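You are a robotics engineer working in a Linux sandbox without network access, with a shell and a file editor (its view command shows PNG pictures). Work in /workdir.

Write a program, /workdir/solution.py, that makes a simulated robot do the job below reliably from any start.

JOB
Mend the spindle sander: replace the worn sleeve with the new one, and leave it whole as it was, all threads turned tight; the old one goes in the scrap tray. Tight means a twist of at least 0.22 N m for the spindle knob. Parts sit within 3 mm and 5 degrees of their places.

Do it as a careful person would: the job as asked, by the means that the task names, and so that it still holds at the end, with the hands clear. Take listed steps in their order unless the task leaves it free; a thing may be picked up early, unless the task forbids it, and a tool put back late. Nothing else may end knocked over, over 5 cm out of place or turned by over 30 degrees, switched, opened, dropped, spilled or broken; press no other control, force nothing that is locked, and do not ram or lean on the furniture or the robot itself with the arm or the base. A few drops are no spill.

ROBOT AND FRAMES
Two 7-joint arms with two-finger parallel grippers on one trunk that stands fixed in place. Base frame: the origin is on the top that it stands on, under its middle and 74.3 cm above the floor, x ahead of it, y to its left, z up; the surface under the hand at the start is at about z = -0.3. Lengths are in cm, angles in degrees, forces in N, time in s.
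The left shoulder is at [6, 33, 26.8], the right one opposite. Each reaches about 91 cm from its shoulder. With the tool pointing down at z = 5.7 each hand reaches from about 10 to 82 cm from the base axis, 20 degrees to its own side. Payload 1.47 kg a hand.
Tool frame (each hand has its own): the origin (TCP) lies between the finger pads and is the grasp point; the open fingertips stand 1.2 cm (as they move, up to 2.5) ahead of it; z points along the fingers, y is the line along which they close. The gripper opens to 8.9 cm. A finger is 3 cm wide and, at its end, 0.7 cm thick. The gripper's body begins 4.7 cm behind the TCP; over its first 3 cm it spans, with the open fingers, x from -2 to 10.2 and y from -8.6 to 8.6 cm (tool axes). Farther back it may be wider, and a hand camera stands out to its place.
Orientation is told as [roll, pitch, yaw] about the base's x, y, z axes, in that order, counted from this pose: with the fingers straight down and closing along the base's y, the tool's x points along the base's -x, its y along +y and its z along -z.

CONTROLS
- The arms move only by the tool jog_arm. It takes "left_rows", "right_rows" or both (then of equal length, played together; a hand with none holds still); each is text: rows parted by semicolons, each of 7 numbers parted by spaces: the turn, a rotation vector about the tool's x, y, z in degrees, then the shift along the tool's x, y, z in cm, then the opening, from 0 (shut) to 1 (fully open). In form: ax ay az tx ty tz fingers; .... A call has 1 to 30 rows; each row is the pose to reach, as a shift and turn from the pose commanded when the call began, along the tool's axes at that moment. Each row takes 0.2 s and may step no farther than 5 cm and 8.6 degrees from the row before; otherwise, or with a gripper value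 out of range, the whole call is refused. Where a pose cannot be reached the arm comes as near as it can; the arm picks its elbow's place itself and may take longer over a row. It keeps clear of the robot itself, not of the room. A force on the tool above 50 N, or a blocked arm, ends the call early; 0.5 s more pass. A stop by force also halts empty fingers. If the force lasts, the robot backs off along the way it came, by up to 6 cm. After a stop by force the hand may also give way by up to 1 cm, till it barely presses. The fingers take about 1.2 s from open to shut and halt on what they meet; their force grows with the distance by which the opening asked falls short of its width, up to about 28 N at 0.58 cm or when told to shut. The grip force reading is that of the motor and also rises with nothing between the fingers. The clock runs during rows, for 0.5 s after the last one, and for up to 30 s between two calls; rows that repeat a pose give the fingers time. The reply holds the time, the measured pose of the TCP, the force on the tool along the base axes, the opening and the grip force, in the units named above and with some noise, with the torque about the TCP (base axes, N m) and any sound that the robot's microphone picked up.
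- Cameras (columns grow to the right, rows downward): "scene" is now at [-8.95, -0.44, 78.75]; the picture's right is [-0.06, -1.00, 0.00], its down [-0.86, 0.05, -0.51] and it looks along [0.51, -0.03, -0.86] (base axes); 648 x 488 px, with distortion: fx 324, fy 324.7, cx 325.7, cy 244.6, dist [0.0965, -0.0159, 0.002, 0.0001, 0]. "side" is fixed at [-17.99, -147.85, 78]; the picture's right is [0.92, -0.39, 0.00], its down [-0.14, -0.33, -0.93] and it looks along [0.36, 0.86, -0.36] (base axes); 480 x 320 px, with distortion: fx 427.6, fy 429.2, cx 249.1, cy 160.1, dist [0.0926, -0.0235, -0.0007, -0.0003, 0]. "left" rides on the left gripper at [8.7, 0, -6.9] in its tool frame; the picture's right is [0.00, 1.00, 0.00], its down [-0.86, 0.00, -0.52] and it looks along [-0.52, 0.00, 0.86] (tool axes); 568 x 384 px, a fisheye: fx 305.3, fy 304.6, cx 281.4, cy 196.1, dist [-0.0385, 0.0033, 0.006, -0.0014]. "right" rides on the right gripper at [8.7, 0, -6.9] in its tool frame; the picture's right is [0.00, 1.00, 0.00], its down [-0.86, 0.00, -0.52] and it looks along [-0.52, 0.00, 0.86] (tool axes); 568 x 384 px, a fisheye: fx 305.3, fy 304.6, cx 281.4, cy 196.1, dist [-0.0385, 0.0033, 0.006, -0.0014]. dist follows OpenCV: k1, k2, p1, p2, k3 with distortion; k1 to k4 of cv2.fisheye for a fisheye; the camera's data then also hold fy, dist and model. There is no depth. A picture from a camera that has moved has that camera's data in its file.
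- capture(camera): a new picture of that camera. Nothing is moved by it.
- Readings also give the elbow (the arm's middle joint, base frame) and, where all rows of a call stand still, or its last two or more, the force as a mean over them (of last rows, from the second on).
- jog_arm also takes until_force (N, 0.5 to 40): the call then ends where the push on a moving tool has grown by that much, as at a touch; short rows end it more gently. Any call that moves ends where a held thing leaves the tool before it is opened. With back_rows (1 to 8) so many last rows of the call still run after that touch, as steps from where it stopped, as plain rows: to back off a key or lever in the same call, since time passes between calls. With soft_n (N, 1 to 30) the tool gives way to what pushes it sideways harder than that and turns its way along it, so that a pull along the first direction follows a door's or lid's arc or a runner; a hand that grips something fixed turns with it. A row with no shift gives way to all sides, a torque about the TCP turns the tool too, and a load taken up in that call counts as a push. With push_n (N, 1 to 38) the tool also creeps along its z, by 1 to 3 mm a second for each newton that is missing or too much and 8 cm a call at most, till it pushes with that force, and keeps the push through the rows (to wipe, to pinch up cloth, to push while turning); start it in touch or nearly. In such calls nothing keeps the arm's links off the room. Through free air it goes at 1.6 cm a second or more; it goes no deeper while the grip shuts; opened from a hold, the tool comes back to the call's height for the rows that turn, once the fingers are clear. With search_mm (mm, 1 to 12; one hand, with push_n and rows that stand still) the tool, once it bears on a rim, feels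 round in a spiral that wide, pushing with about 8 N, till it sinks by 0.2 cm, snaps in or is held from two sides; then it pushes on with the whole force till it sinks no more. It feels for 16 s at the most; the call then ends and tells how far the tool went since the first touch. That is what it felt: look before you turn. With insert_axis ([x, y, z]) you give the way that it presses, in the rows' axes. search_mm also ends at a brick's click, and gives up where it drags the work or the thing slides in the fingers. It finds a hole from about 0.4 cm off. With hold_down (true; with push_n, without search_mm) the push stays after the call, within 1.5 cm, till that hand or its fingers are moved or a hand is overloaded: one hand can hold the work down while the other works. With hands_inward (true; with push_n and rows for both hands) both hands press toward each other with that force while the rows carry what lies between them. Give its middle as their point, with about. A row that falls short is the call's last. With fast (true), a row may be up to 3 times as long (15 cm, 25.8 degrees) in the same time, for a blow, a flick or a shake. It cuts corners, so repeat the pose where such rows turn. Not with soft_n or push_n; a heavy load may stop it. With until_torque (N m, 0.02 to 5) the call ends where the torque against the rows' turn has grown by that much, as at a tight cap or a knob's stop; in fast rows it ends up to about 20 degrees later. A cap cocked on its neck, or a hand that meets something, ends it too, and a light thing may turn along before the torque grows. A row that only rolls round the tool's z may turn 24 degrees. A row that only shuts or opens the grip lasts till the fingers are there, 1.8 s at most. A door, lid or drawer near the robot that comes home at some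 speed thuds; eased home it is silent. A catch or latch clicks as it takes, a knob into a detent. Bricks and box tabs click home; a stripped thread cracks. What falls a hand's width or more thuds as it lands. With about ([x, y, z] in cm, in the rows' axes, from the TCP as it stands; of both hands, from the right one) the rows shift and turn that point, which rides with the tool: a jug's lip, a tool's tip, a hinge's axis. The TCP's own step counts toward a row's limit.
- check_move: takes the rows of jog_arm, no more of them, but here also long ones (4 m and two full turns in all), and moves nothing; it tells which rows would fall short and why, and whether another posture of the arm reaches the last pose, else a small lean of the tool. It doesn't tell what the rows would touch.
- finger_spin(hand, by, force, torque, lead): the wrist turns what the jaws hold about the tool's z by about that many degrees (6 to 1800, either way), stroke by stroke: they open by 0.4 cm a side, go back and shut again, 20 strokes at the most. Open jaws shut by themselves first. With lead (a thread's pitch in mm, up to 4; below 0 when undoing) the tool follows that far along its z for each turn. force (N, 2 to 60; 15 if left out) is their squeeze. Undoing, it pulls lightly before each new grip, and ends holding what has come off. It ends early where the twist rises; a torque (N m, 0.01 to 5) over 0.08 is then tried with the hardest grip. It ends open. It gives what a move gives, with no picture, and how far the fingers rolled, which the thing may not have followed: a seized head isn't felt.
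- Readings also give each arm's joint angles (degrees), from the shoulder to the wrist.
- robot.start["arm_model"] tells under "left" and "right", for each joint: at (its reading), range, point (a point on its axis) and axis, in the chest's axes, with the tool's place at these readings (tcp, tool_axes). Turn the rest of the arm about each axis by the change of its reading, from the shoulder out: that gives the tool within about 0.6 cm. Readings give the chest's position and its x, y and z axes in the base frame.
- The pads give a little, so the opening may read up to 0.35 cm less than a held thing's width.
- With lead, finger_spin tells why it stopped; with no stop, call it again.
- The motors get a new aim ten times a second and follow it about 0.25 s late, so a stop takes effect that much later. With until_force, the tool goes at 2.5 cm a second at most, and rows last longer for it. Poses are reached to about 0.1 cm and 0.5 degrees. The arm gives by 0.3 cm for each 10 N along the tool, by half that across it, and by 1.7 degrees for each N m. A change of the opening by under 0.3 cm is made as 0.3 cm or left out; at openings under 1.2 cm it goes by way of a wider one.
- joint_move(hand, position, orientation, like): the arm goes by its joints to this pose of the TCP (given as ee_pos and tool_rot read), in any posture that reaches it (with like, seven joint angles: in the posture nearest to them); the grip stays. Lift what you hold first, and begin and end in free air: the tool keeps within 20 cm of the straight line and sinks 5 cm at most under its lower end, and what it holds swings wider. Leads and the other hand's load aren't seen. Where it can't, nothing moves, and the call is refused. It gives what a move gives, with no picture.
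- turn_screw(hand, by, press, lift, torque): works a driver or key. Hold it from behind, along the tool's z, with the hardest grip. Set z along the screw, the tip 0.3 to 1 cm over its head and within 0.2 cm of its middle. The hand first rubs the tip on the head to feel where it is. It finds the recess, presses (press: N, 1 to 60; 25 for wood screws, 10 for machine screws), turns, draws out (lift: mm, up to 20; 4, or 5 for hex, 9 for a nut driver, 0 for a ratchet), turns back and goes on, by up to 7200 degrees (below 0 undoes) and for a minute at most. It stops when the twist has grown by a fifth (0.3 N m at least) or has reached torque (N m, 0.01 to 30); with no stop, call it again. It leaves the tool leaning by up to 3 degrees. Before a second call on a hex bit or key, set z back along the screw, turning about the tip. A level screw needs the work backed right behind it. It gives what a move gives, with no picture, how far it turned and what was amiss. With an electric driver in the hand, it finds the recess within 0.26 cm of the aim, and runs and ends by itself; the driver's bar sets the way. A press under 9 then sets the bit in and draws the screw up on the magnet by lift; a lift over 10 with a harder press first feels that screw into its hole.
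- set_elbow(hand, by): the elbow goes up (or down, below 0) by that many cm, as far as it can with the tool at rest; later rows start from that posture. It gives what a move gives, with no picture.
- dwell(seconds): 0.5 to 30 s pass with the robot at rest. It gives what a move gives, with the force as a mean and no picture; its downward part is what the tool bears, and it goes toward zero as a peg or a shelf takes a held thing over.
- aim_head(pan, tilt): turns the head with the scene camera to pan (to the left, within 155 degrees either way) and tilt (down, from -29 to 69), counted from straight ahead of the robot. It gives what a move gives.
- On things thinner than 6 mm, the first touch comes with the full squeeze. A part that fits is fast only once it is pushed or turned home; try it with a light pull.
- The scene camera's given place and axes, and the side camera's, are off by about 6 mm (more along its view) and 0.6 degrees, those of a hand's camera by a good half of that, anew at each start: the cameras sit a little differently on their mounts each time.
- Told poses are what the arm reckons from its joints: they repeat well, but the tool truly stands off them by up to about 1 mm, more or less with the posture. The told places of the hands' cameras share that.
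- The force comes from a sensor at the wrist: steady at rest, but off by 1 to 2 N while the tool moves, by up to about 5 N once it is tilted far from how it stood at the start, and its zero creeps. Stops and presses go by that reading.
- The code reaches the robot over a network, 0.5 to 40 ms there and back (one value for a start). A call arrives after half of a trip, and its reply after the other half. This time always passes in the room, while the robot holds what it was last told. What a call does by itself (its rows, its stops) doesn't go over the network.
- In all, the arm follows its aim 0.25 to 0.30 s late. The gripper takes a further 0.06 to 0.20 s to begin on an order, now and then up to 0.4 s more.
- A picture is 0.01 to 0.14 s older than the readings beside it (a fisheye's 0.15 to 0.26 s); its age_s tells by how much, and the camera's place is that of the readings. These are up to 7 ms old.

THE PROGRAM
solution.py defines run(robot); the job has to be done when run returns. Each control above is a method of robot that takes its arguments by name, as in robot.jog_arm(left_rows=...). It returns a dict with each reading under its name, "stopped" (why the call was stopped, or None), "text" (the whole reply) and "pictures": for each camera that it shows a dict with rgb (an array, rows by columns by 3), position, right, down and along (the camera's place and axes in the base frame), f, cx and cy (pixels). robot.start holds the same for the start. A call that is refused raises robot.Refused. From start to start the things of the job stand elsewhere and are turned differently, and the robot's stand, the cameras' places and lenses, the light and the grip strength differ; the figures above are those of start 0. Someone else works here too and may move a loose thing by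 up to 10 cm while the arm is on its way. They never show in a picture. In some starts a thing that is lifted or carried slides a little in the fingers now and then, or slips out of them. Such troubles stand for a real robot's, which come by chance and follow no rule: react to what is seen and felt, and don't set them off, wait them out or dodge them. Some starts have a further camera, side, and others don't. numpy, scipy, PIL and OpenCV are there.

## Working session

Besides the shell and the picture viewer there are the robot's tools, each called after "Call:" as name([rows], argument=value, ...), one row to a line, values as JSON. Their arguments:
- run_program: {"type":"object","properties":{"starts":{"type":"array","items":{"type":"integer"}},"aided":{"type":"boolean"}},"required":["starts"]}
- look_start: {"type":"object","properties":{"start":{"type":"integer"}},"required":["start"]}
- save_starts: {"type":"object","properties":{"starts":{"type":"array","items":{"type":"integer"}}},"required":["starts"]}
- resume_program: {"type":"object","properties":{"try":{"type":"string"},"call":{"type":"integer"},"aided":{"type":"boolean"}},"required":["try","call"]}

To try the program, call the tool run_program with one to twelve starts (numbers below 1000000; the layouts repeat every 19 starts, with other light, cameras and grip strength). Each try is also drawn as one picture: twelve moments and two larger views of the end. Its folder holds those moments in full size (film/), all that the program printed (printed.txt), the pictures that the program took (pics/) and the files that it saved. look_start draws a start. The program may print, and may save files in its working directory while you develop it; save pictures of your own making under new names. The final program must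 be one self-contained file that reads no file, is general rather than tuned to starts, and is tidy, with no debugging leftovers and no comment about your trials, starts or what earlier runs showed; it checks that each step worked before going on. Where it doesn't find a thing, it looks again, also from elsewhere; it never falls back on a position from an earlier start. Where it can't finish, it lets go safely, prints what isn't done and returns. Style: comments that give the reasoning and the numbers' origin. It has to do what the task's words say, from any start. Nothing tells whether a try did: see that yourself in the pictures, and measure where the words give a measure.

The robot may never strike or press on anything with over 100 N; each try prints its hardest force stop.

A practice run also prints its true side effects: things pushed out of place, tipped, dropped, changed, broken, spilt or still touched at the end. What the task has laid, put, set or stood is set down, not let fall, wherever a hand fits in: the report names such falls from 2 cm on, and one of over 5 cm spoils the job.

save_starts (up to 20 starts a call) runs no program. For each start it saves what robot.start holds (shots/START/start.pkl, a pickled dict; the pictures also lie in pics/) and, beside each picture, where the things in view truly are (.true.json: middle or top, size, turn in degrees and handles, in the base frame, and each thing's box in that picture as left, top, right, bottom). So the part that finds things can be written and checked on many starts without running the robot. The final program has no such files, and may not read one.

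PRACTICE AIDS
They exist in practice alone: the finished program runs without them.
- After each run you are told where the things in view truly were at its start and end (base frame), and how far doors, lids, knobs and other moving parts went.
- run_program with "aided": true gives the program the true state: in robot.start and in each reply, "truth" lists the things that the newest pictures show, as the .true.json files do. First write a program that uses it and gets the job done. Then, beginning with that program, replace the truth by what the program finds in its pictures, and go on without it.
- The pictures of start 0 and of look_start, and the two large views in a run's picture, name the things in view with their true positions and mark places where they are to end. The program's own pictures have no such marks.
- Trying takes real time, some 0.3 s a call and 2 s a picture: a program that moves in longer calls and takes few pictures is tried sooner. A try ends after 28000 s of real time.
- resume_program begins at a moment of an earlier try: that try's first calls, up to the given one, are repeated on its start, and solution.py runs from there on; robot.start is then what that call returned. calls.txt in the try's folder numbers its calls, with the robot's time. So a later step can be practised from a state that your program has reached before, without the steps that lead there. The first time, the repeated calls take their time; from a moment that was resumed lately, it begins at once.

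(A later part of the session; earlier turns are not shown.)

```bash
cd /workdir; wc -l dev/p*.py; cat dev/p4_job.py
```

```text
  379 dev/p1_vision.py
  218 dev/p2_world.py
  219 dev/p3_hand.py
  582 dev/p4_job.py
 1398 total
# ----------------------------------------------------------------------------------------- job

STROKE = 288        # four fifths of a turn: within the wrist's range, and the lobes stand as before
TIGHT = 0.22        # N m, as the job asks
ATTEMPTS = 8


class Job:
    """One hand at a time is over the bench, while the other stands aside."""

    def __init__(self, robot):
        self.robot, self.bench = robot, Bench()
        self.left, self.right = Hand(robot, "left"), Hand(robot, "right")
        self.hand, self.idle = self.left, self.right
        self.worker = self.left             # the hand whose step this is; the other may have to help
        self.setbacks = 0                   # how often this step has gone wrong
        self.chosen, self.failed = [], []   # the pose chosen last, and those that ended in trouble

    # Getting about

    def travel(self, pose):
        """Rise, and go over everything on the way until the hand is above the pose."""
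        hand, bench = self.hand, self.bench
        way = np.vstack([hand.aim, hand.arc(pose)])
        way[1:-1, 0] -= [bench.past_wall(hand.body(p, hand.opening)) for p in way[1:-1]]
        depth, load = bench.depth_gauge(hand.load, 1), hand.load_body() if hand.load else np.zeros(3)
        bodies = [np.vstack([hand.body(p, hand.opening), placed(load, p)]) for p in way]
        clear = way[:, 2] + 1 + [max(depth(b).max(), bench.z + STUD_TOP - b[:, 2].min()) for b in bodies]
        clear[[0, -1]] = np.maximum(clear[[0, -1]], [hand.aim[2], pose[2]])
        row = np.arange(len(way))
        way[:, 2] = np.max(clear - 2 * abs(row[:, None] - row), axis=1)     # 2 cm a row up or down
        end = raised(way[-1], clear[-1] - way[-1, 2])
        hand.follow(np.vstack([line(hand.aim, way[0], 1.2 if hand.load else 2.5), way[0],
                               *[line(a, b, 4) for a, b in zip(way, way[1:])], line(way[-1], end, 2)]))
        if abs(hand.swing) > 45:    # a low elbow would sweep over the bench
            hand.raise_elbow()
        hand.trim_aim()

    def use(self, hand):
        """Change hands. The one that leaves stands out at its own side, with the elbow up."""
        leaving = self.hand
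        if hand is not leaving:
            outward = 50 * leaving.sign
            twist = np.clip(leaving.aim[3] - bearing(leaving.pos - leaving.shoulder), 60, 300)
            self.travel(np.array([*(leaving.shoulder + 38 * heading(outward))[:2], TALLEST + 8, outward + twist, 0]))
            leaving.raise_elbow()
            self.hand, self.idle = hand, leaving
        if hand.spindle is not None:    # each arm is off in its own way, by up to 1 mm
            self.bench.sander.pos = hand.spindle

    def can_go(self, pose):
        hand = self.hand
        return hand.may_reach(pose) and not self.bench.past_wall(hand.body(pose, 6)) and hand.reaches(pose)

    def choose(self, options, part):
        """Of (pose, cost) options, the cheapest that has room and is in reach; None if none is."""
        hand, gauges = self.hand, [self.bench.depth_gauge(part, spare) for spare in (0, 1)]

        def cost(option):
            pose, own_cost = option
            body = hand.body(pose, open_for(part, pose))
            crowded = sum(np.sqrt(np.sum(depth(body) > 0.2)) for depth in gauges)
            turning = abs(pose[3] - hand.aim[3]) + abs(pose[3] - bearing(pose[:3] - hand.shoulder) - 180)
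            failures = sum(apart(pose, old) < 1 and abs(pose - old)[3:].max() < 25 for old in self.failed)
            return own_cost + 40 * crowded + turning / 20 + 80 * failures

        ranked = sorted((option for option in options if hand.may_reach(option[0])), key=cost)
        for pose, _ in ranked[:30]:
            if self.can_go(pose):
                self.chosen = [pose]
                return pose
        return None

    # Looking

    def look(self):
        """Free space is taken only from over the sander, since from elsewhere the camera sees under
        the leaflets, and only with empty fingers, since the washer mirrors the wood."""
        view = self.hand.look()
        if not self.hand.load and self.bench.sander.covers(self.hand.pos, -4):
            self.bench.carve(view)
        return view

    def look_from_head(self):
        view = View(self.robot.capture(camera="scene")["pictures"]["scene"])
        if self.bench.sander.pos is None:   # for the first way there
            self.bench.carve(view)
        return view

    def look_from_above(self, pos, height, twist=180):
        """Look down on pos from as near as the hand gets; twist 180 puts the camera on the far side."""
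        shoulder = self.hand.shoulder
        angle = bearing(pos - shoulder)
        for radius in np.arange(np.clip(apart(pos, shoulder), REACH[0] + 2, REACH[1] - 5), REACH[0], -5):
            pose = np.array([*(shoulder + radius * heading(angle))[:2], self.bench.z + height, angle + twist, 0])
            if self.can_go(pose):
                self.travel(pose)
                break
        return self.look()

    def look_at(self, pos, height, twist=180):
        """The same, with the other hand if the place is far over on its side."""
        if apart(pos, self.hand.shoulder) > apart(pos, self.idle.shoulder) + 25:
            self.use(self.idle)
        return self.look_from_above(pos, height, twist)

    def other_views(self, pos):
        if pos is not None:
            yield self.look_at(pos, 26)
        yield self.look_from_head()
        if pos is not None:
            for twist in (70, 290):
                yield self.look_at(pos, 26, twist)
        for x, y in ((45, 15), (18, 8), (28, 45), (50, 40), (45, -10), (30, -30), (15, -12)):
            for twist in (180, 70):
                yield self.look_at(np.array([x, y, 0]), 30, twist)

    def sight(self, thing, view, middle, reach):
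        pose = self.bench.detect(view, thing, middle, reach)
        if pose:
            thing.rot, thing.pos = pose
        return pose is not None

    def confirm(self, thing):
        """Look where the thing was last seen, and follow it until two sightings agree."""
        for _ in range(3):
            last = thing.pos
            view = self.look_at(last, 18 if thing in self.bench.parts else 28)
            if not self.sight(thing, view, last, 18):
                return False
            if apart(thing.pos, last) < 3:
                return True
        return False

    def examine(self, part, place):
        """Look at a place from three sides, for a part that has fallen."""
        pose = self.bench.detect_tumbled([self.look_at(place, 20, twist) for twist in (80, 180, 280)], part, place)
        if pose:
            part.rot, part.pos = pose
        return pose is not None

    def find(self, thing):
        bench, last, examined = self.bench, thing.pos, []
        if last is not None and self.confirm(thing):
            return
        for view in self.other_views(last):
            if self.sight(thing, view, (35, 0), 60) and self.confirm(thing):
                return
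            if thing in bench.parts and last is not None:
                places = [p for p in bench.likely_places(view, thing, last, 45, free_above=0)
                          if all(apart(p, old) > 4 for old in examined)]
                for place in sorted(places, key=lambda p: apart(p, last))[:2]:
                    examined.append(place)
                    if self.examine(thing, place):
                        return
        thing.pos = last
        raise Trouble(f"the {thing.name} is nowhere to be seen")

    def locate(self, part):
        """Bring a part's pose up to date. One that was lost over the spindle may be back on it."""
        bench = self.bench
        if part.seated and part is not bench.knob:
            part.pos = bench.over_spindle(part.seat + part.half)
            return
        if part.pos is not None and apart(part.pos, bench.sander.pos) < 14:
            view = self.look_from_above(bench.sander.pos, 20)
            headings = range(0, 72, 6) if part is bench.knob else [0]
            lifts = np.arange(0, 0.9, 0.1) if part is bench.knob else np.zeros(1)   # it may be part way on
            poses = [(turn("z", h), bench.over_spindle(part.seat + part.half)) for h in headings]
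            _, rot, pos = best_pose([view], part.shape, poses, lifts[:, None] * UP, 0.12)
            support, rot, pos = refine([view], part.shape, rot, pos, ON_SPINDLE, reaches=(0.15, 0.1))
            part.seated = support > 0.55
            if part.seated:
                part.rot, part.pos = rot, bench.over_spindle(pos[2] - bench.z)
                return
        self.find(part)

    def check_load(self):
        """See where the part sits in the fingers, as it may have slid."""
        hand, part, view = self.hand, self.hand.load, self.look()
        rot, pos = hand.rot @ hand.load_rot, hand.pos + hand.rot @ hand.load_pos
        fits = []
        for slide in sorted(grid(0.8, 0.4, hand.rot[:, 0], hand.rot[:, 2]), key=np.linalg.norm):
            fits.append(refine([view], part.shape, rot, pos + slide, SLID, hand.rot))
            if fits[-1][0] > 0.8:
                break
        support, rot, pos = max(fits, key=lambda found: found[0])
        if support < 0.5:
            raise Trouble(f"the {part.name} is askew in the fingers")
        hand.load_rot, hand.load_pos = hand.rot.T @ rot, (pos - hand.pos) @ hand.rot
        return view

    # Taking and setting down

    def grip_pose(self, part, top, yaw, lean):
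        """The pose that has the part's grip point between the pads, the tips just off its floor."""
        rot = attitude(yaw, lean)
        across = part.body @ part.rot.T @ rot[:, 1]     # a lobe on one side, two on the other: off centre
        pos = part.pos + part.grip_height * top - 1.1 * rot[:, 2] + (across.max() + across.min()) / 2 * rot[:, 1]
        pos[2] = max(pos[2], self.bench.floor(part.pos) + 0.12 - (hull(part.width(yaw)) @ rot.T)[:, 2].min())
        return np.array([*pos, yaw, lean])

    def grips(self, part):
        """Ways to grip a part, with their costs. A tipped one is best taken with the hand leaning
        so that leaning back stands it up."""
        axis = part.rot[:, 2]
        if abs(axis[2]) > 0.95:
            yaws = bearing(part.rot[:, 0]) + 90 + np.arange(0, 360, 36 if part is self.bench.knob else 15)
        else:
            yaws = bearing(axis) + np.array([0, 180])
        tops = [top for top in (axis, -axis) if top[2] > -0.3] if part.reversible else [axis]
        leans = [0] if part.seated else np.arange(LEANS[0], LEANS[1] + 1, 15)
        ways = []
        for top, yaw, lean in product(tops, yaws, leans):
            standing = wrap(lean - np.degrees(np.arctan2(top @ heading(yaw), top[2])))
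            ways.append((top, yaw, lean, 60 * (lean != 0) if part.upright() else abs(standing - np.clip(standing, *LEANS))))
        if part.half == SLEEVE_HALF and abs(axis[2]) < 0.15:    # rolled against something, it is free at its ends
            ways += [(np.zeros(3), yaw + 90, lean, 60) for yaw, lean in product(yaws, leans)]
        return [(self.grip_pose(part, top, self.hand.workable_yaw(part.pos, yaw), lean), cost + abs(lean) / 3)
                for top, yaw, lean, cost in ways]

    def reach_for(self, part, pose):
        hand = self.hand
        hand.asked = open_for(part, pose)
        self.travel(pose)
        if hand.lower(pose, 0.5, 4):
            raise Trouble(f"the fingers met something on their way to the {part.name}")

    def grip(self, part):
        hand, width = self.hand, part.width(self.hand.aim[3])
        hand.fingers(max(width - part.squeeze, 0))
        hand.load, hand.load_rot, hand.load_pos = part, hand.rot.T @ part.rot, (part.pos - hand.pos) @ hand.rot
        if not hand.holds() or hand.opening > width + 0.4:
            hand.release()
            raise Trouble(f"the fingers missed the {part.name}")

    def pick(self, part):
        """Grip a part where it lies; with the other hand if the worker can't."""
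        for hand in sorted((self.left, self.right), key=lambda hand: hand is not self.worker):
            self.use(hand)
            pose = self.choose(self.grips(part), part)
            if pose is not None:
                break
        else:
            raise Trouble(f"no hand can get at the {part.name}")
        self.reach_for(part, pose)
        if not part.seated:
            self.centre_on(part, pose)
        self.grip(part)

    def centre_on(self, part, pose):
        """A last look from between the fingers: a loose part may be moved up to the last moment."""
        hand, view = self.hand, self.look()
        support, rot, pos = refine([view], part.shape, part.rot, part.pos, ON_FLOOR, reaches=(0.7, 0.35, 0.15, 0.08))
        if support < 0.4 or apart(pos, part.pos) > 0.9:
            raise Trouble(f"the {part.name} is no longer where it was seen")
        hand.move(pose + [*(pos - part.pos)[:2], 0, 0, 0], 0.3)
        part.rot, part.pos = rot, pos

    def take(self, part):
        """Get a part upright into the worker as that points down, if need be by way of the bench."""
        for _ in range(6):
            self.pick(part)
            if self.hand is self.worker and part.upright() and self.hand.aim[4] == 0:
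                return
            self.lay_aside()
            self.find(part)
        raise Trouble(f"the {part.name} can't be stood up")

    def pose_for(self, place, yaw):
        """The pose that stands the load on a place, as upright as the hand can lean."""
        hand = self.hand
        axis = hand.load_rot[:, 2]
        lean = np.degrees(np.arctan2(axis[0], -axis[2])) if abs(axis[1]) < 0.7 else 0.0
        if hand.load.reversible:    # on either end; on its side where it would topple (from 28 degrees on)
            lean = np.mean(LEANS) + wrap(lean - np.mean(LEANS), 180)
            if abs(lean - np.clip(lean, *LEANS)) > 20:
                lean -= np.copysign(90, lean)
        # The fit tells the tilt of a long sleeve to 1 degree, that of a squat part to 2.5.
        lean = np.clip(lean, *LEANS) if abs(lean) > (2 if hand.load.half == SLEEVE_HALF else 5) else 0.0
        rot = attitude(yaw, lean)
        foot = hand.load_pos - hand.load.half * (rot @ axis)[2] * axis
        return np.array([*(place - rot @ foot)[:2], place[2] - (hand.load_body() @ rot.T)[:, 2].min(), yaw, lean])

    def carry(self, place):
        """Bring the load above a place, turned so that the hand has room there."""
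        hand = self.hand
        hand.load.seated = False
        yaws = [hand.workable_yaw(place, hand.aim[3] + turned) for turned in range(0, 360, 15)]
        pose = self.choose([(self.pose_for(place, yaw), 0) for yaw in yaws], hand.load)
        if pose is None:
            self.chosen = [self.pose_for(place, 0)]
            raise Trouble(f"the hand can't get there with the {hand.load.name}")
        self.travel(pose)

    def set_down(self, place):
        """Lower the load until it is borne, and let go. It may have slid by 1 cm either way."""
        hand = self.hand
        pose = self.pose_for(place, hand.aim[3])
        if hand.lower(raised(pose, 1.2), 0.5) and hand.pos[2] > pose[2] + 2:
            raise Trouble(f"something is in the way of the {hand.load.name}")
        hand.lower(raised(pose, -1.5), 0.15)
        hand.release()

    def lay_aside(self):
        shunned = [(self.idle.shoulder, 36)] + [(pose, 8) for pose in self.failed]
        place = self.bench.free_place(self.hand.load, {self.hand, self.worker}, shunned)
        self.carry(place)
        self.set_down(place)

    def slip_on(self, feel_about=True):
        """Lower the load over the spindle until it is borne. Returns the height of its foot."""
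        hand, bench, part = self.hand, self.bench, self.hand.load
        above = STUD_TOP + 0.5
        for _ in range(2):
            self.check_load()
            moved = apart(hand.foot(), bench.sander.pos)
            pose = self.pose_for(bench.over_spindle(above), hand.aim[3])
            if pose[4] and part is bench.knob:
                raise Trouble("the knob is askew in the fingers")
            hand.move(pose, 0.5)
            if moved < 0.2:
                break
        # A stop comes 0.3 s late, so the part creeps where it may meet the spindle's end.
        high, low, seat = (raised(pose, z - above) for z in (part.mouth + 0.3, part.mouth - 0.4, part.seat - 1))
        hand.follow(np.vstack([line(pose, high, 0.3), line(high, low, 0.06), line(low, seat, 0.17)]), until_force=TOUCH)
        if feel_about and hand.foot()[2] - bench.z > part.seat + 0.35:
            hand.follow([hand.aim] * 3, push_n=5, search_mm=3)
            if part is not bench.knob:
                hand.lower(raised(hand.aim, seat[2] - hand.aim[2]), 0.15)
        self.check_load()
        return hand.foot()[2] - bench.z

    # The knob's thread

    def wrench_pose(self, wrist):
        """A grip on the seated knob with one pad on a lobe and one on two, near a wrist angle."""
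        hand, knob = self.hand, self.bench.knob
        yaw = hand.aim[3] + wrist - hand.wrist
        return self.grip_pose(knob, UP, yaw + wrap(bearing(knob.rot[:, 0]) + 90 - yaw, 36), 0)

    def comes_away(self):
        """A light pull tells whether the thread holds the knob."""
        return not self.hand.move(raised(self.hand.aim, 0.6), 0.1, until_force=5)

    def unscrew(self):
        hand, knob = self.hand, self.bench.knob
        pose = self.wrench_pose(-STROKE / 2)
        self.reach_for(knob, pose)
        for _ in range(12):     # the thread is six turns long
            self.grip(knob)
            hand.spin(self.bench.sander.pos, -STROKE, 18, PITCH)
            if self.comes_away():
                knob.seated = False
                return
            hand.release()
            pose = raised(pose, PITCH * STROKE / 360)
            hand.wind_to(pose)
        raise Trouble("the knob doesn't come off")

    def run_down(self):
        """One stroke under a light push, which follows the thread. True if the knob went stiff."""
        hand = self.hand
        return hand.spin(self.bench.sander.pos, hand.wrist + STROKE / 2, 12, push_n=3, until_torque=0.15)

    def start_thread(self):
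        """Set the knob on the stud and turn it; it is let go only when the thread has caught."""
        hand, stud = self.hand, self.bench.over_spindle(STUD_TOP)
        self.travel(self.pose_for(stud, bearing(stud - hand.shoulder) + 180 + STROKE / 2))
        # The stud's chamfer centres the knob from 1.5 mm off; feeling about is for a second attempt.
        if abs(self.slip_on(feel_about=self.setbacks > 0) - STUD_TOP) > 0.4:
            raise Trouble("the knob doesn't meet the stud")
        self.run_down()
        if self.comes_away():
            raise Trouble("the knob doesn't catch the thread")
        hand.load.seated = True

    def draw_tight(self):
        """Turn on in small steps, which don't swing back as a stop does, until the twist is well
        over TIGHT. True if it came at once, without the knob giving any more on the way there."""
        hand, twists = self.hand, np.zeros(0)
        while hand.wrist > -STROKE / 2 - 15:
            hand.spin(self.bench.sander.pos, 4, 4)
            twists = np.append(twists, hand.moment[2])
            # Single readings are off by up to 0.2 N m. A grip too weak for that margin has to show
            # a smaller one for longer.
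            if np.sum(twists > TIGHT + 0.2) >= 4 or np.sum(twists > TIGHT + 0.08) >= 15:
                return np.sum((twists > 0.06) & (twists < TIGHT + 0.08)) <= 2
        return False

    def regrip(self):
        knob = self.hand.load
        self.hand.release()
        knob.pos[:2] = self.bench.sander.pos[:2]
        self.hand.wind_to(self.wrench_pose(STROKE / 2))
        self.grip(knob)

    def screw_down(self):
        hand, bench = self.hand, self.bench
        for _ in range(12):
            self.regrip()
            if self.run_down():
                break
        if hand.foot()[2] - bench.z > bench.knob.seat + 0.45:   # forcing it would strip the thread
            raise Trouble("the knob doesn't run down the thread")
        self.draw_tight()
        for _ in range(6):      # the stack may settle: it is tight when a fresh grip finds it so
            self.regrip()
            if self.draw_tight():
                hand.release()
                return
        raise Trouble("the knob doesn't get tight")

    # The steps. Each can be begun afresh after trouble.

    def survey(self, thing):
        """Find the spindle, the true pose of the worker's camera on its mount, and a thing near by."""
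        hand, bench = self.hand, self.bench
        self.find(bench.sander)
        self.use(hand)
        views = [self.look_from_above(bench.sander.pos, height, twist)
                 for height, twist in ((30, 180), (25, 315), (20, 225), (25, 135), (20, 45))]
        self.calibrate(views, 0.5)
        # The pictures can't tell the camera's height on its mount from the bench's; a touch can.
        hand.fingers(0)
        pose = np.array([*bench.over_spindle(KNOB_TOP + fingertip(0)), hand.aim[3], 0])
        hand.move(raised(pose, hand.aim[2] - pose[2]))
        touched = hand.lower(raised(pose, -2), 0.1)
        height = hand.pos[2] - fingertip(0) - KNOB_TOP
        hand.move(raised(hand.aim, 1.5))
        hand.fingers(6)
        if not touched:
            raise Trouble("the knob isn't felt where it is seen")
        bench.sander.pos = np.array([*bench.sander.pos[:2], height])
        self.calibrate(views, 0.001)
        for part in (bench.worn, bench.washer, bench.knob):
            part.pos = bench.over_spindle(part.seat + part.half)
        if not any(self.sight(thing, view, bench.sander.pos, 35) for view in views):
            self.find(thing)

    def calibrate(self, views, height_spread):
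        """Seen from all round, the spindle is in one place only if the camera's mount is right."""
        bench = self.bench
        start = bench.over_spindle(0)

        def pose_of(x):
            for view in views:
                view.set_mount(x[3:])
            return np.eye(3), start + x[:3]

        # The mount is told to be off by some 0.3 cm (more along the view) and 0.3 degrees.
        spread = np.array([1, 1, height_spread, 0.25, 0.25, 0.5, 0.3, 0.3, 0.3])
        x, support = fit(views, spindle_marks, pose_of, spread, (1.2, 0.7, 0.4, 0.2, 0.08))
        if support < 0.75:
            raise Trouble("the pictures of the spindle don't agree")
        bench.sander.pos = self.hand.spindle = start + x[:3]
        self.hand.mount = x[3:]

    def take_off(self, part):
        self.locate(part)
        if part.seated and part is self.bench.knob:
            self.unscrew()
        elif part.seated or self.bench.floor(part.pos) > self.bench.z:
            self.pick(part)
        if self.hand.load:
            self.lay_aside()
            self.find(part)

    def scrap(self, sleeve):
        bench, shoulder = self.bench, self.worker.shoulder
        self.find(bench.tray)
        self.locate(sleeve)
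        if bench.tray.covers(sleeve.pos, -1) and self.setbacks > 4:     # it fell in, and can't be stood up there
            return
        if sleeve.seated:
            self.pick(sleeve)
            self.draw_off(sleeve)
        else:
            self.take(sleeve)
        # Close to the arm's foot, use the tray's far half: 3 cm off its middle is still 1 cm from its wall.
        outward = np.clip(REACH[0] + 0.5 - apart(bench.tray.pos, shoulder), 0, 3)
        place = bench.tray.pos + outward * heading(bearing(bench.tray.pos - shoulder)) + TRAY_FLOOR * UP
        self.carry(place)
        view = self.look()
        if view.sample(view.mask("tray"), place + circle(SLEEVE_R)).mean() < 0.7:
            raise Trouble("the scrap tray is no longer where it was seen")
        self.set_down(place)
        self.find(sleeve)
        if not bench.tray.covers(sleeve.pos, -1):
            raise Trouble("the worn sleeve isn't in the tray")

    def draw_off(self, sleeve):
        """Lift the sleeve off, and see that the black drum, which sits loose, has stayed."""
        hand, bench = self.hand, self.bench
        gripped = hand.aim
        sleeve.seated = False
        hand.move(raised(gripped, STUD_TOP + 3 - sleeve.seat), 1.0)
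        view = self.check_load()
        drum = bench.over_spindle(sleeve.seat + 3) + grid(1.2, 0.4, hand.rot[:, 1], UP)
        if np.median(view.sample(view.light, drum)) > -0.5:
            hand.lower(raised(gripped, -0.5), 0.3)
            hand.release()
            sleeve.squeeze -= 0.06
            raise Trouble("the drum came up with the sleeve")

    def put_on(self, part):
        self.locate(part)
        if part.seated:
            return
        self.take(part)
        self.carry(self.bench.over_spindle(STUD_TOP))
        if abs(self.slip_on() - part.seat) > 0.9:
            raise Trouble(f"the {part.name} doesn't go down to its seat")
        self.hand.release()
        self.locate(part)
        if not part.seated:
            raise Trouble(f"the {part.name} isn't on the spindle")

    def fasten(self, knob):
        bench = self.bench
        self.take_off(knob)     # if it sits wrongly on the thread, it has to start again
        self.take(knob)
        self.start_thread()
        self.screw_down()
        self.locate(knob)
        if not knob.seated or abs(knob.pos[2] + knob.half - bench.z - KNOB_TOP) > 0.2:
            raise Trouble("the knob is tight, but not down where it was")

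    def attempt(self, hand, step, thing):
        """True once the step has worked."""
        self.worker, self.failed = hand, []
        for self.setbacks in range(ATTEMPTS):
            self.chosen = []
            try:
                self.let_go()
                self.use(hand)
                step(thing)
                return True
            except (Trouble, self.robot.Refused) as trouble:
                print(f"Trouble: {trouble}")
                self.failed += self.chosen
        return False

    def let_go(self):
        if self.hand.load and self.hand.load.seated:
            self.hand.release()
        elif self.hand.load:
            self.lay_aside()

    def withdraw(self):
        """Rise clear of everything. What couldn't be laid aside is first stood on what is below it."""
        hand = self.hand
        if hand.load:
            hand.lower(raised(hand.aim, self.bench.z - hand.aim[2]), 0.4)
            hand.release()
        hand.move(raised(hand.aim, max(0, self.bench.z + TALLEST - hand.aim[2])))


def run(robot):
    job = Job(robot)
    bench, left, right = job.bench, job.left, job.right
    # The tray stands on the sander's right and the new sleeve on its left: each hand serves its side.
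    steps = [("find the sander and the scrap tray", right, job.survey, bench.tray),
             ("find the new sleeve", left, job.survey, bench.new),
             ("take off the knob", left, job.take_off, bench.knob),
             ("take off the washer", left, job.take_off, bench.washer),
             ("put the worn sleeve in the scrap tray", right, job.scrap, bench.worn),
             ("put on the new sleeve", left, job.put_on, bench.new),
             ("put back the washer", left, job.put_on, bench.washer),
             ("screw the knob tight", left, job.fasten, bench.knob)]
    while steps and job.attempt(*steps[0][1:]):
        steps.pop(0)
    undone = [step[0] for step in steps]
    for name, last_move in (("lay aside what is held", job.let_go), ("draw the hand clear", job.withdraw)):
        try:
            last_move()
        except (Trouble, robot.Refused):
            undone.append(name)
    if undone:
        print("Not done: " + "; ".join(undone) + ".")
    else:
        print("The sander has its new sleeve and the knob is tight; the worn sleeve is in the scrap tray.")
```

```bash
cd /workdir; cat dev/p2_world.py
```

```text
# ------------------------------------------------------------------------- things and the bench

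def solid(*rims):
    """Points on the rims of a body, from (loop, height) pairs."""
    return np.vstack([loop + z * UP for loop, z in rims])


class Thing:
    """Something to be found in pictures. least_match is what its outline has to score (not all
    of its edges part two colours); patch is the height and size of its patch of colour; it looks
    different at each of the headings."""

    def __init__(self, name, shape, material, least_match, patch, body, headings):
        self.name, self.shape, self.material, self.least_match = name, shape, material, least_match
        self.patch, self.body, self.headings = patch, body, headings
        self.rot, self.pos = np.eye(3), None    # where it was last seen

    def covers(self, points, margin=0.0):
        """Which points lie over or under the thing's bounding box."""
        if self.pos is None:
            return np.zeros(np.shape(points)[:-1], bool)
        local = (points - self.pos) @ self.rot
        return np.all(abs(local[..., :2]) < self.body[:, :2].max(axis=0) + margin, axis=-1)


class Part(Thing):
    """A part of the stack. It is gripped at grip_height on its axis, where it measures across, by
    asking for an opening that is less by squeeze. Its foot enters the spindle at mouth and belongs
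    at seat. It is reversible if either end may be up."""

    def __init__(self, *looks, grip_height, across, squeeze, seat, mouth, reversible=True, seated=True):
        super().__init__(*looks)
        self.grip_height, self.across, self.squeeze = grip_height, across, squeeze
        self.seat, self.mouth, self.reversible, self.seated = seat, mouth, reversible, seated
        self.half = self.body[:, 2].max()

    def width(self, yaw):
        """Its width between fingers at a yaw: across it, or from end to end."""
        return 2 * self.half if abs(self.rot[:, 2] @ heading(yaw + 90)) > 0.7 else self.across

    def upright(self):
        return self.rot[2, 2] > 0.95


def make_sleeve(material, seated):
    # The card tube gives: a squeeze of 0.25 cm holds it with 7 N; from 16 N on it pinches the drum.
    body = solid((circle(SLEEVE_R), -SLEEVE_HALF), (circle(SLEEVE_R), SLEEVE_HALF))
    return Part(material + " sleeve", sleeve_shape(material), material, 0.38, (3.0, 5.0), body, [0],
                grip_height=2.1, across=4.1, squeeze=0.25, seat=PLATE_TOP, mouth=DRUM_TOP, seated=seated)


def make_washer():
    body = solid((circle(WASHER_R), -WASHER_HALF), (circle(WASHER_R), WASHER_HALF))
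    return Part("washer", washer_shape, "steel", 0.5, (0.9, 4.7), body, [0],
                grip_height=0.0, across=4.7, squeeze=4.7, seat=DRUM_TOP, mouth=STUD_TOP)


def make_knob():
    body = solid((circle(HUB_R), -KNOB_HALF), (circle(lobes), KNOB_HEAD[0]), (circle(lobes), KNOB_HALF))
    return Part("knob", knob_shape, "knob", 0.65, (1.8, 4.2), body, range(0, 72, 12), grip_height=0.5,
                across=3.7, squeeze=3.7, seat=KNOB_TOP - 2 * KNOB_HALF, mouth=STUD_TOP, reversible=False)


class Bench:
    """What is known of the bench: its height, the things of the job, and the space that is free."""

    def __init__(self):
        self.sander = Thing("sander", sander_shape, "ring", 0.38, (RING_TOP, 2 * RING_R),
                            solid((rectangle(PLATE_HALF), 0), (rectangle(PLATE_HALF), PLATE_TOP)),
                            range(0, 180, 10))
        self.tray = Thing("scrap tray", tray_shape, "tray", 0.2, (2.0, 13.0),
                          solid((rectangle(TRAY_HALF), 0), (rectangle(TRAY_HALF), TRAY_RIM)),
                          range(0, 180, 10))
        self.worn, self.new = make_sleeve("worn", True), make_sleeve("new", False)
        self.washer, self.knob = make_washer(), make_knob()
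        self.parts = [self.worn, self.new, self.washer, self.knob]
        # Columns 1 cm apart over all that the arms reach, each filled up to where it is seen empty.
        x, y = np.meshgrid(np.arange(0.0, 76), np.arange(-65.0, 66), indexing="ij")
        self.cells = np.dstack([x, y, np.zeros_like(x)])
        self.filled = np.full(x.shape, TALLEST)

    @property
    def z(self):
        """The bench's height. The robot stands on the same top, so it is near 0 until measured."""
        return 0.0 if self.sander.pos is None else self.sander.pos[2]

    def past_wall(self, points):
        """By how much the points come too near the wall."""
        return 0.0 if self.sander.pos is None else max(0.0, points[:, 0].max() - self.sander.pos[0] - WALL)

    def at(self, columns, points):
        index = np.rint(points - self.cells[0, 0])[..., :2].astype(int)
        return columns[tuple(np.clip(index, 0, np.subtract(columns.shape, 1)).T)]

    def over_spindle(self, height):
        return np.array([*self.sander.pos[:2], self.z + height])

    def floor(self, pos):
        """The height of what a loose part would lie on at pos."""
        return self.z + (PLATE_TOP if self.sander.covers(pos) else TRAY_FLOOR if self.tray.covers(pos) else 0)

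    def carve(self, view):
        """Wherever the camera sees wood, the sander or the tray, the space before them is empty."""
        behind = (view.mask("wood") > 0.5).astype(np.uint8)
        for thing in (self.sander, self.tray):
            if thing.pos is not None and apart(thing.pos, view.eye) < 1.5 * (view.eye[2] - self.z):
                pixels = view.project(thing.body @ thing.rot.T + thing.pos).astype(np.int32)
                cv2.fillConvexPoly(behind, cv2.convexHull(pixels), 1)
        # Close specks, then shrink by what the camera's pose may be off, so thin boards stay.
        behind = cv2.erode(cv2.dilate(behind, np.ones((3, 3))), np.ones((9, 9)))
        # The leaflets have wood printed on them, in patches of under 4 % of the picture.
        labels, _ = ndimage.label(behind)
        behind = behind * (np.bincount(labels.ravel())[labels] > 0.04 * labels.size) * (1 - view.hidden)
        for level in np.arange(0.0, TALLEST, 1.5):
            higher = self.filled > level
            empty = view.sample(behind, self.cells[higher] + (self.z + level) * UP) > 0.5
            self.filled[higher] = np.where(empty, level, self.filled[higher])

    def heights(self, without=None):
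        """How high each column is filled over the bench, leaving one part out."""
        # The camera can see under a leaning board from its side, so what adjoins it counts as tall.
        tall = ndimage.binary_dilation(self.filled == TALLEST, iterations=5, mask=self.filled > 0)
        heights = np.where(tall, TALLEST, self.filled)
        if without and without.pos is not None:
            heights[apart(np.moveaxis(self.cells, 2, 0), without.pos) < 4.5] = 0
        heights[self.sander.covers(self.cells) & (heights < PLATE_TOP)] = PLATE_TOP
        heights[self.tray.covers(self.cells) & ~self.tray.covers(self.cells, -1.0) & (heights < TRAY_RIM)] = TRAY_RIM
        bodies = [part.body @ part.rot.T + part.pos for part in self.parts
                  if part is not without and part.pos is not None]
        if self.sander.pos is not None:
            bodies.append(circle(SLEEVE_R) + self.over_spindle(STUD_TOP))
        for body in bodies:
            shadow = np.zeros(heights.shape, np.uint8)
            corners = np.rint(body - self.cells[0, 0])[:, 1::-1].astype(np.int32)
            cv2.fillConvexPoly(shadow, cv2.convexHull(corners), 1)
            heights = np.maximum(heights, shadow * (body[:, 2].max() - self.z))
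        return heights

    def depth_gauge(self, without, spare):
        """A function that tells how deep points lie in something, with some cm to spare sideways."""
        tops = self.z + ndimage.maximum_filter(self.heights(without), 1 + 2 * spare)
        return lambda points: self.at(tops, points) - points[:, 2]

    def free_place(self, part, hands, shunned):
        """A bare place near the spindle with room for the gripper, in easy reach of the hands and
        outside the shunned circles (middle, radius)."""
        heights, cells = self.heights(part), np.moveaxis(self.cells, 2, 0)
        heights[cells[0] > self.sander.pos[0] + WALL] = TALLEST
        cost = apart(cells, self.sander.pos)
        for free, room in ((heights == 0, 9), (heights < TALLEST, 18)):     # for the fingers, for the camera
            cost -= 900 / room * np.minimum(ndimage.distance_transform_edt(np.pad(free, 1))[1:-1, 1:-1] / room, 1)
        for hand in hands:
            cost += 10 * np.maximum(abs(apart(cells, hand.shoulder) - np.mean(REACH)) - 17, 0)
        for middle, radius in shunned:
            cost += 5 * np.maximum(radius - apart(cells, middle), 0)
        return self.cells[np.unravel_index(cost.argmin(), cost.shape)] + self.z * UP

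    def hide_stack(self, view):
        """The black drum, and what sits on it, could be taken for a loose part."""
        top = KNOB_TOP if self.knob.seated else STUD_TOP
        view.hide(self.sander.pos + solid((circle(SLEEVE_R), RING_TOP), (circle(WASHER_R), top)))

    def likely_places(self, view, thing, middle, reach, free_above=TALLEST - 1):
        """Patches of the thing's colour, as places on their floors. The leaflets show pictures of
        the parts, so a part's place counts only if it has been seen free above some height."""
        height, size = thing.patch
        if thing not in self.parts:
            return [spot - height * UP for spot in spots(view, thing.material, self.z + height, size, middle, reach)]
        self.hide_stack(view)
        free = ndimage.minimum_filter(self.filled, 5) <= free_above
        places = [spot - height * UP for level in (0.0, PLATE_TOP)
                  for spot in spots(view, thing.material, self.z + level + height, size, middle, reach)]
        return [p for p in places if self.at(free, p) and p[0] > ROBOT_FRONT and not self.past_wall(p[None])
                and (self.sander.covers(p, 2) if p[2] > self.z + 1 else not self.sander.covers(p, -2))]

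    def detect(self, view, thing, middle, reach):
        """The pose in which the thing is seen standing within reach of middle, or None."""
        places = self.likely_places(view, thing, middle, reach)
        if thing.pos is not None:
            places.append(np.array([*thing.pos[:2], self.floor(thing.pos) if thing in self.parts else self.z]))
        if thing is self.washer:    # on the steel table it makes no patch
            places += list(self.over_spindle(PLATE_TOP) + grid(5.5, 5.5))
        rots = [turn("z", h) for h in thing.headings]
        best = (thing.least_match, None)
        for place in places:
            if thing in self.parts:
                place = place + (thing.half + TRAY_FLOOR * self.tray.covers(place)) * UP
            match, *pose = self.match([view], thing, rots, place, max(2.5, thing.patch[1] / 3), ON_FLOOR)
            if match > best[0]:
                best = (match, pose)
            if best[0] > 1.3 * thing.least_match:
                break
        return best[1]

    def detect_tumbled(self, views, part, place):
        """The pose of a part that lies or leans anyhow near a place, or None. Its middle is about
        where all views show its colour; from there every attitude is tried."""
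        for view in views:
            self.hide_stack(view)
        cloud = grid(5, 0.5)[:, None] + np.arange(0, 10, 0.5)[:, None] * UP + [place[0], place[1], self.z]
        coloured = np.min([view.sample(view.mask(part.material), cloud) for view in views], axis=0)
        middle = cloud.reshape(-1, 3)[ndimage.gaussian_filter(coloured.reshape(21, 21, -1), 2.5, mode="constant").argmax()]
        fits = []
        for tilt in range(0, 91 if part.reversible else 181, 30):
            rots = [turn("z", toward) @ turn("y", tilt) @ turn("z", h)
                    for toward in range(0, 360, 15 if tilt % 180 else 360) for h in part.headings]
            fits.append(self.match(views, part, rots, middle, 1.0, TUMBLED))
        match, rot, pos = max(fits, key=lambda found: found[0])
        return (rot, pos) if match > 0.8 * part.least_match else None

    @staticmethod
    def match(views, thing, rots, pos, reach, spread):
        """Fit the thing near pos, coarse to fine. The match is colour score times outline support."""
        band = 2.2 * np.linalg.norm(pos - views[0].eye) / views[0].picture["f"]     # the blur is 2 pixels
        coarse = max(band, 0.35)
        _, rot, pos = best_pose(views, thing.shape, [(rot, pos) for rot in rots], grid(reach, coarse), coarse)
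        support, rot, pos = refine(views, thing.shape, rot, pos, spread, reaches=(1.5 * coarse, coarse, band / 2))
        return support * best_pose(views, thing.shape, [(rot, pos)], np.zeros((1, 3)), band)[0], rot, pos
```

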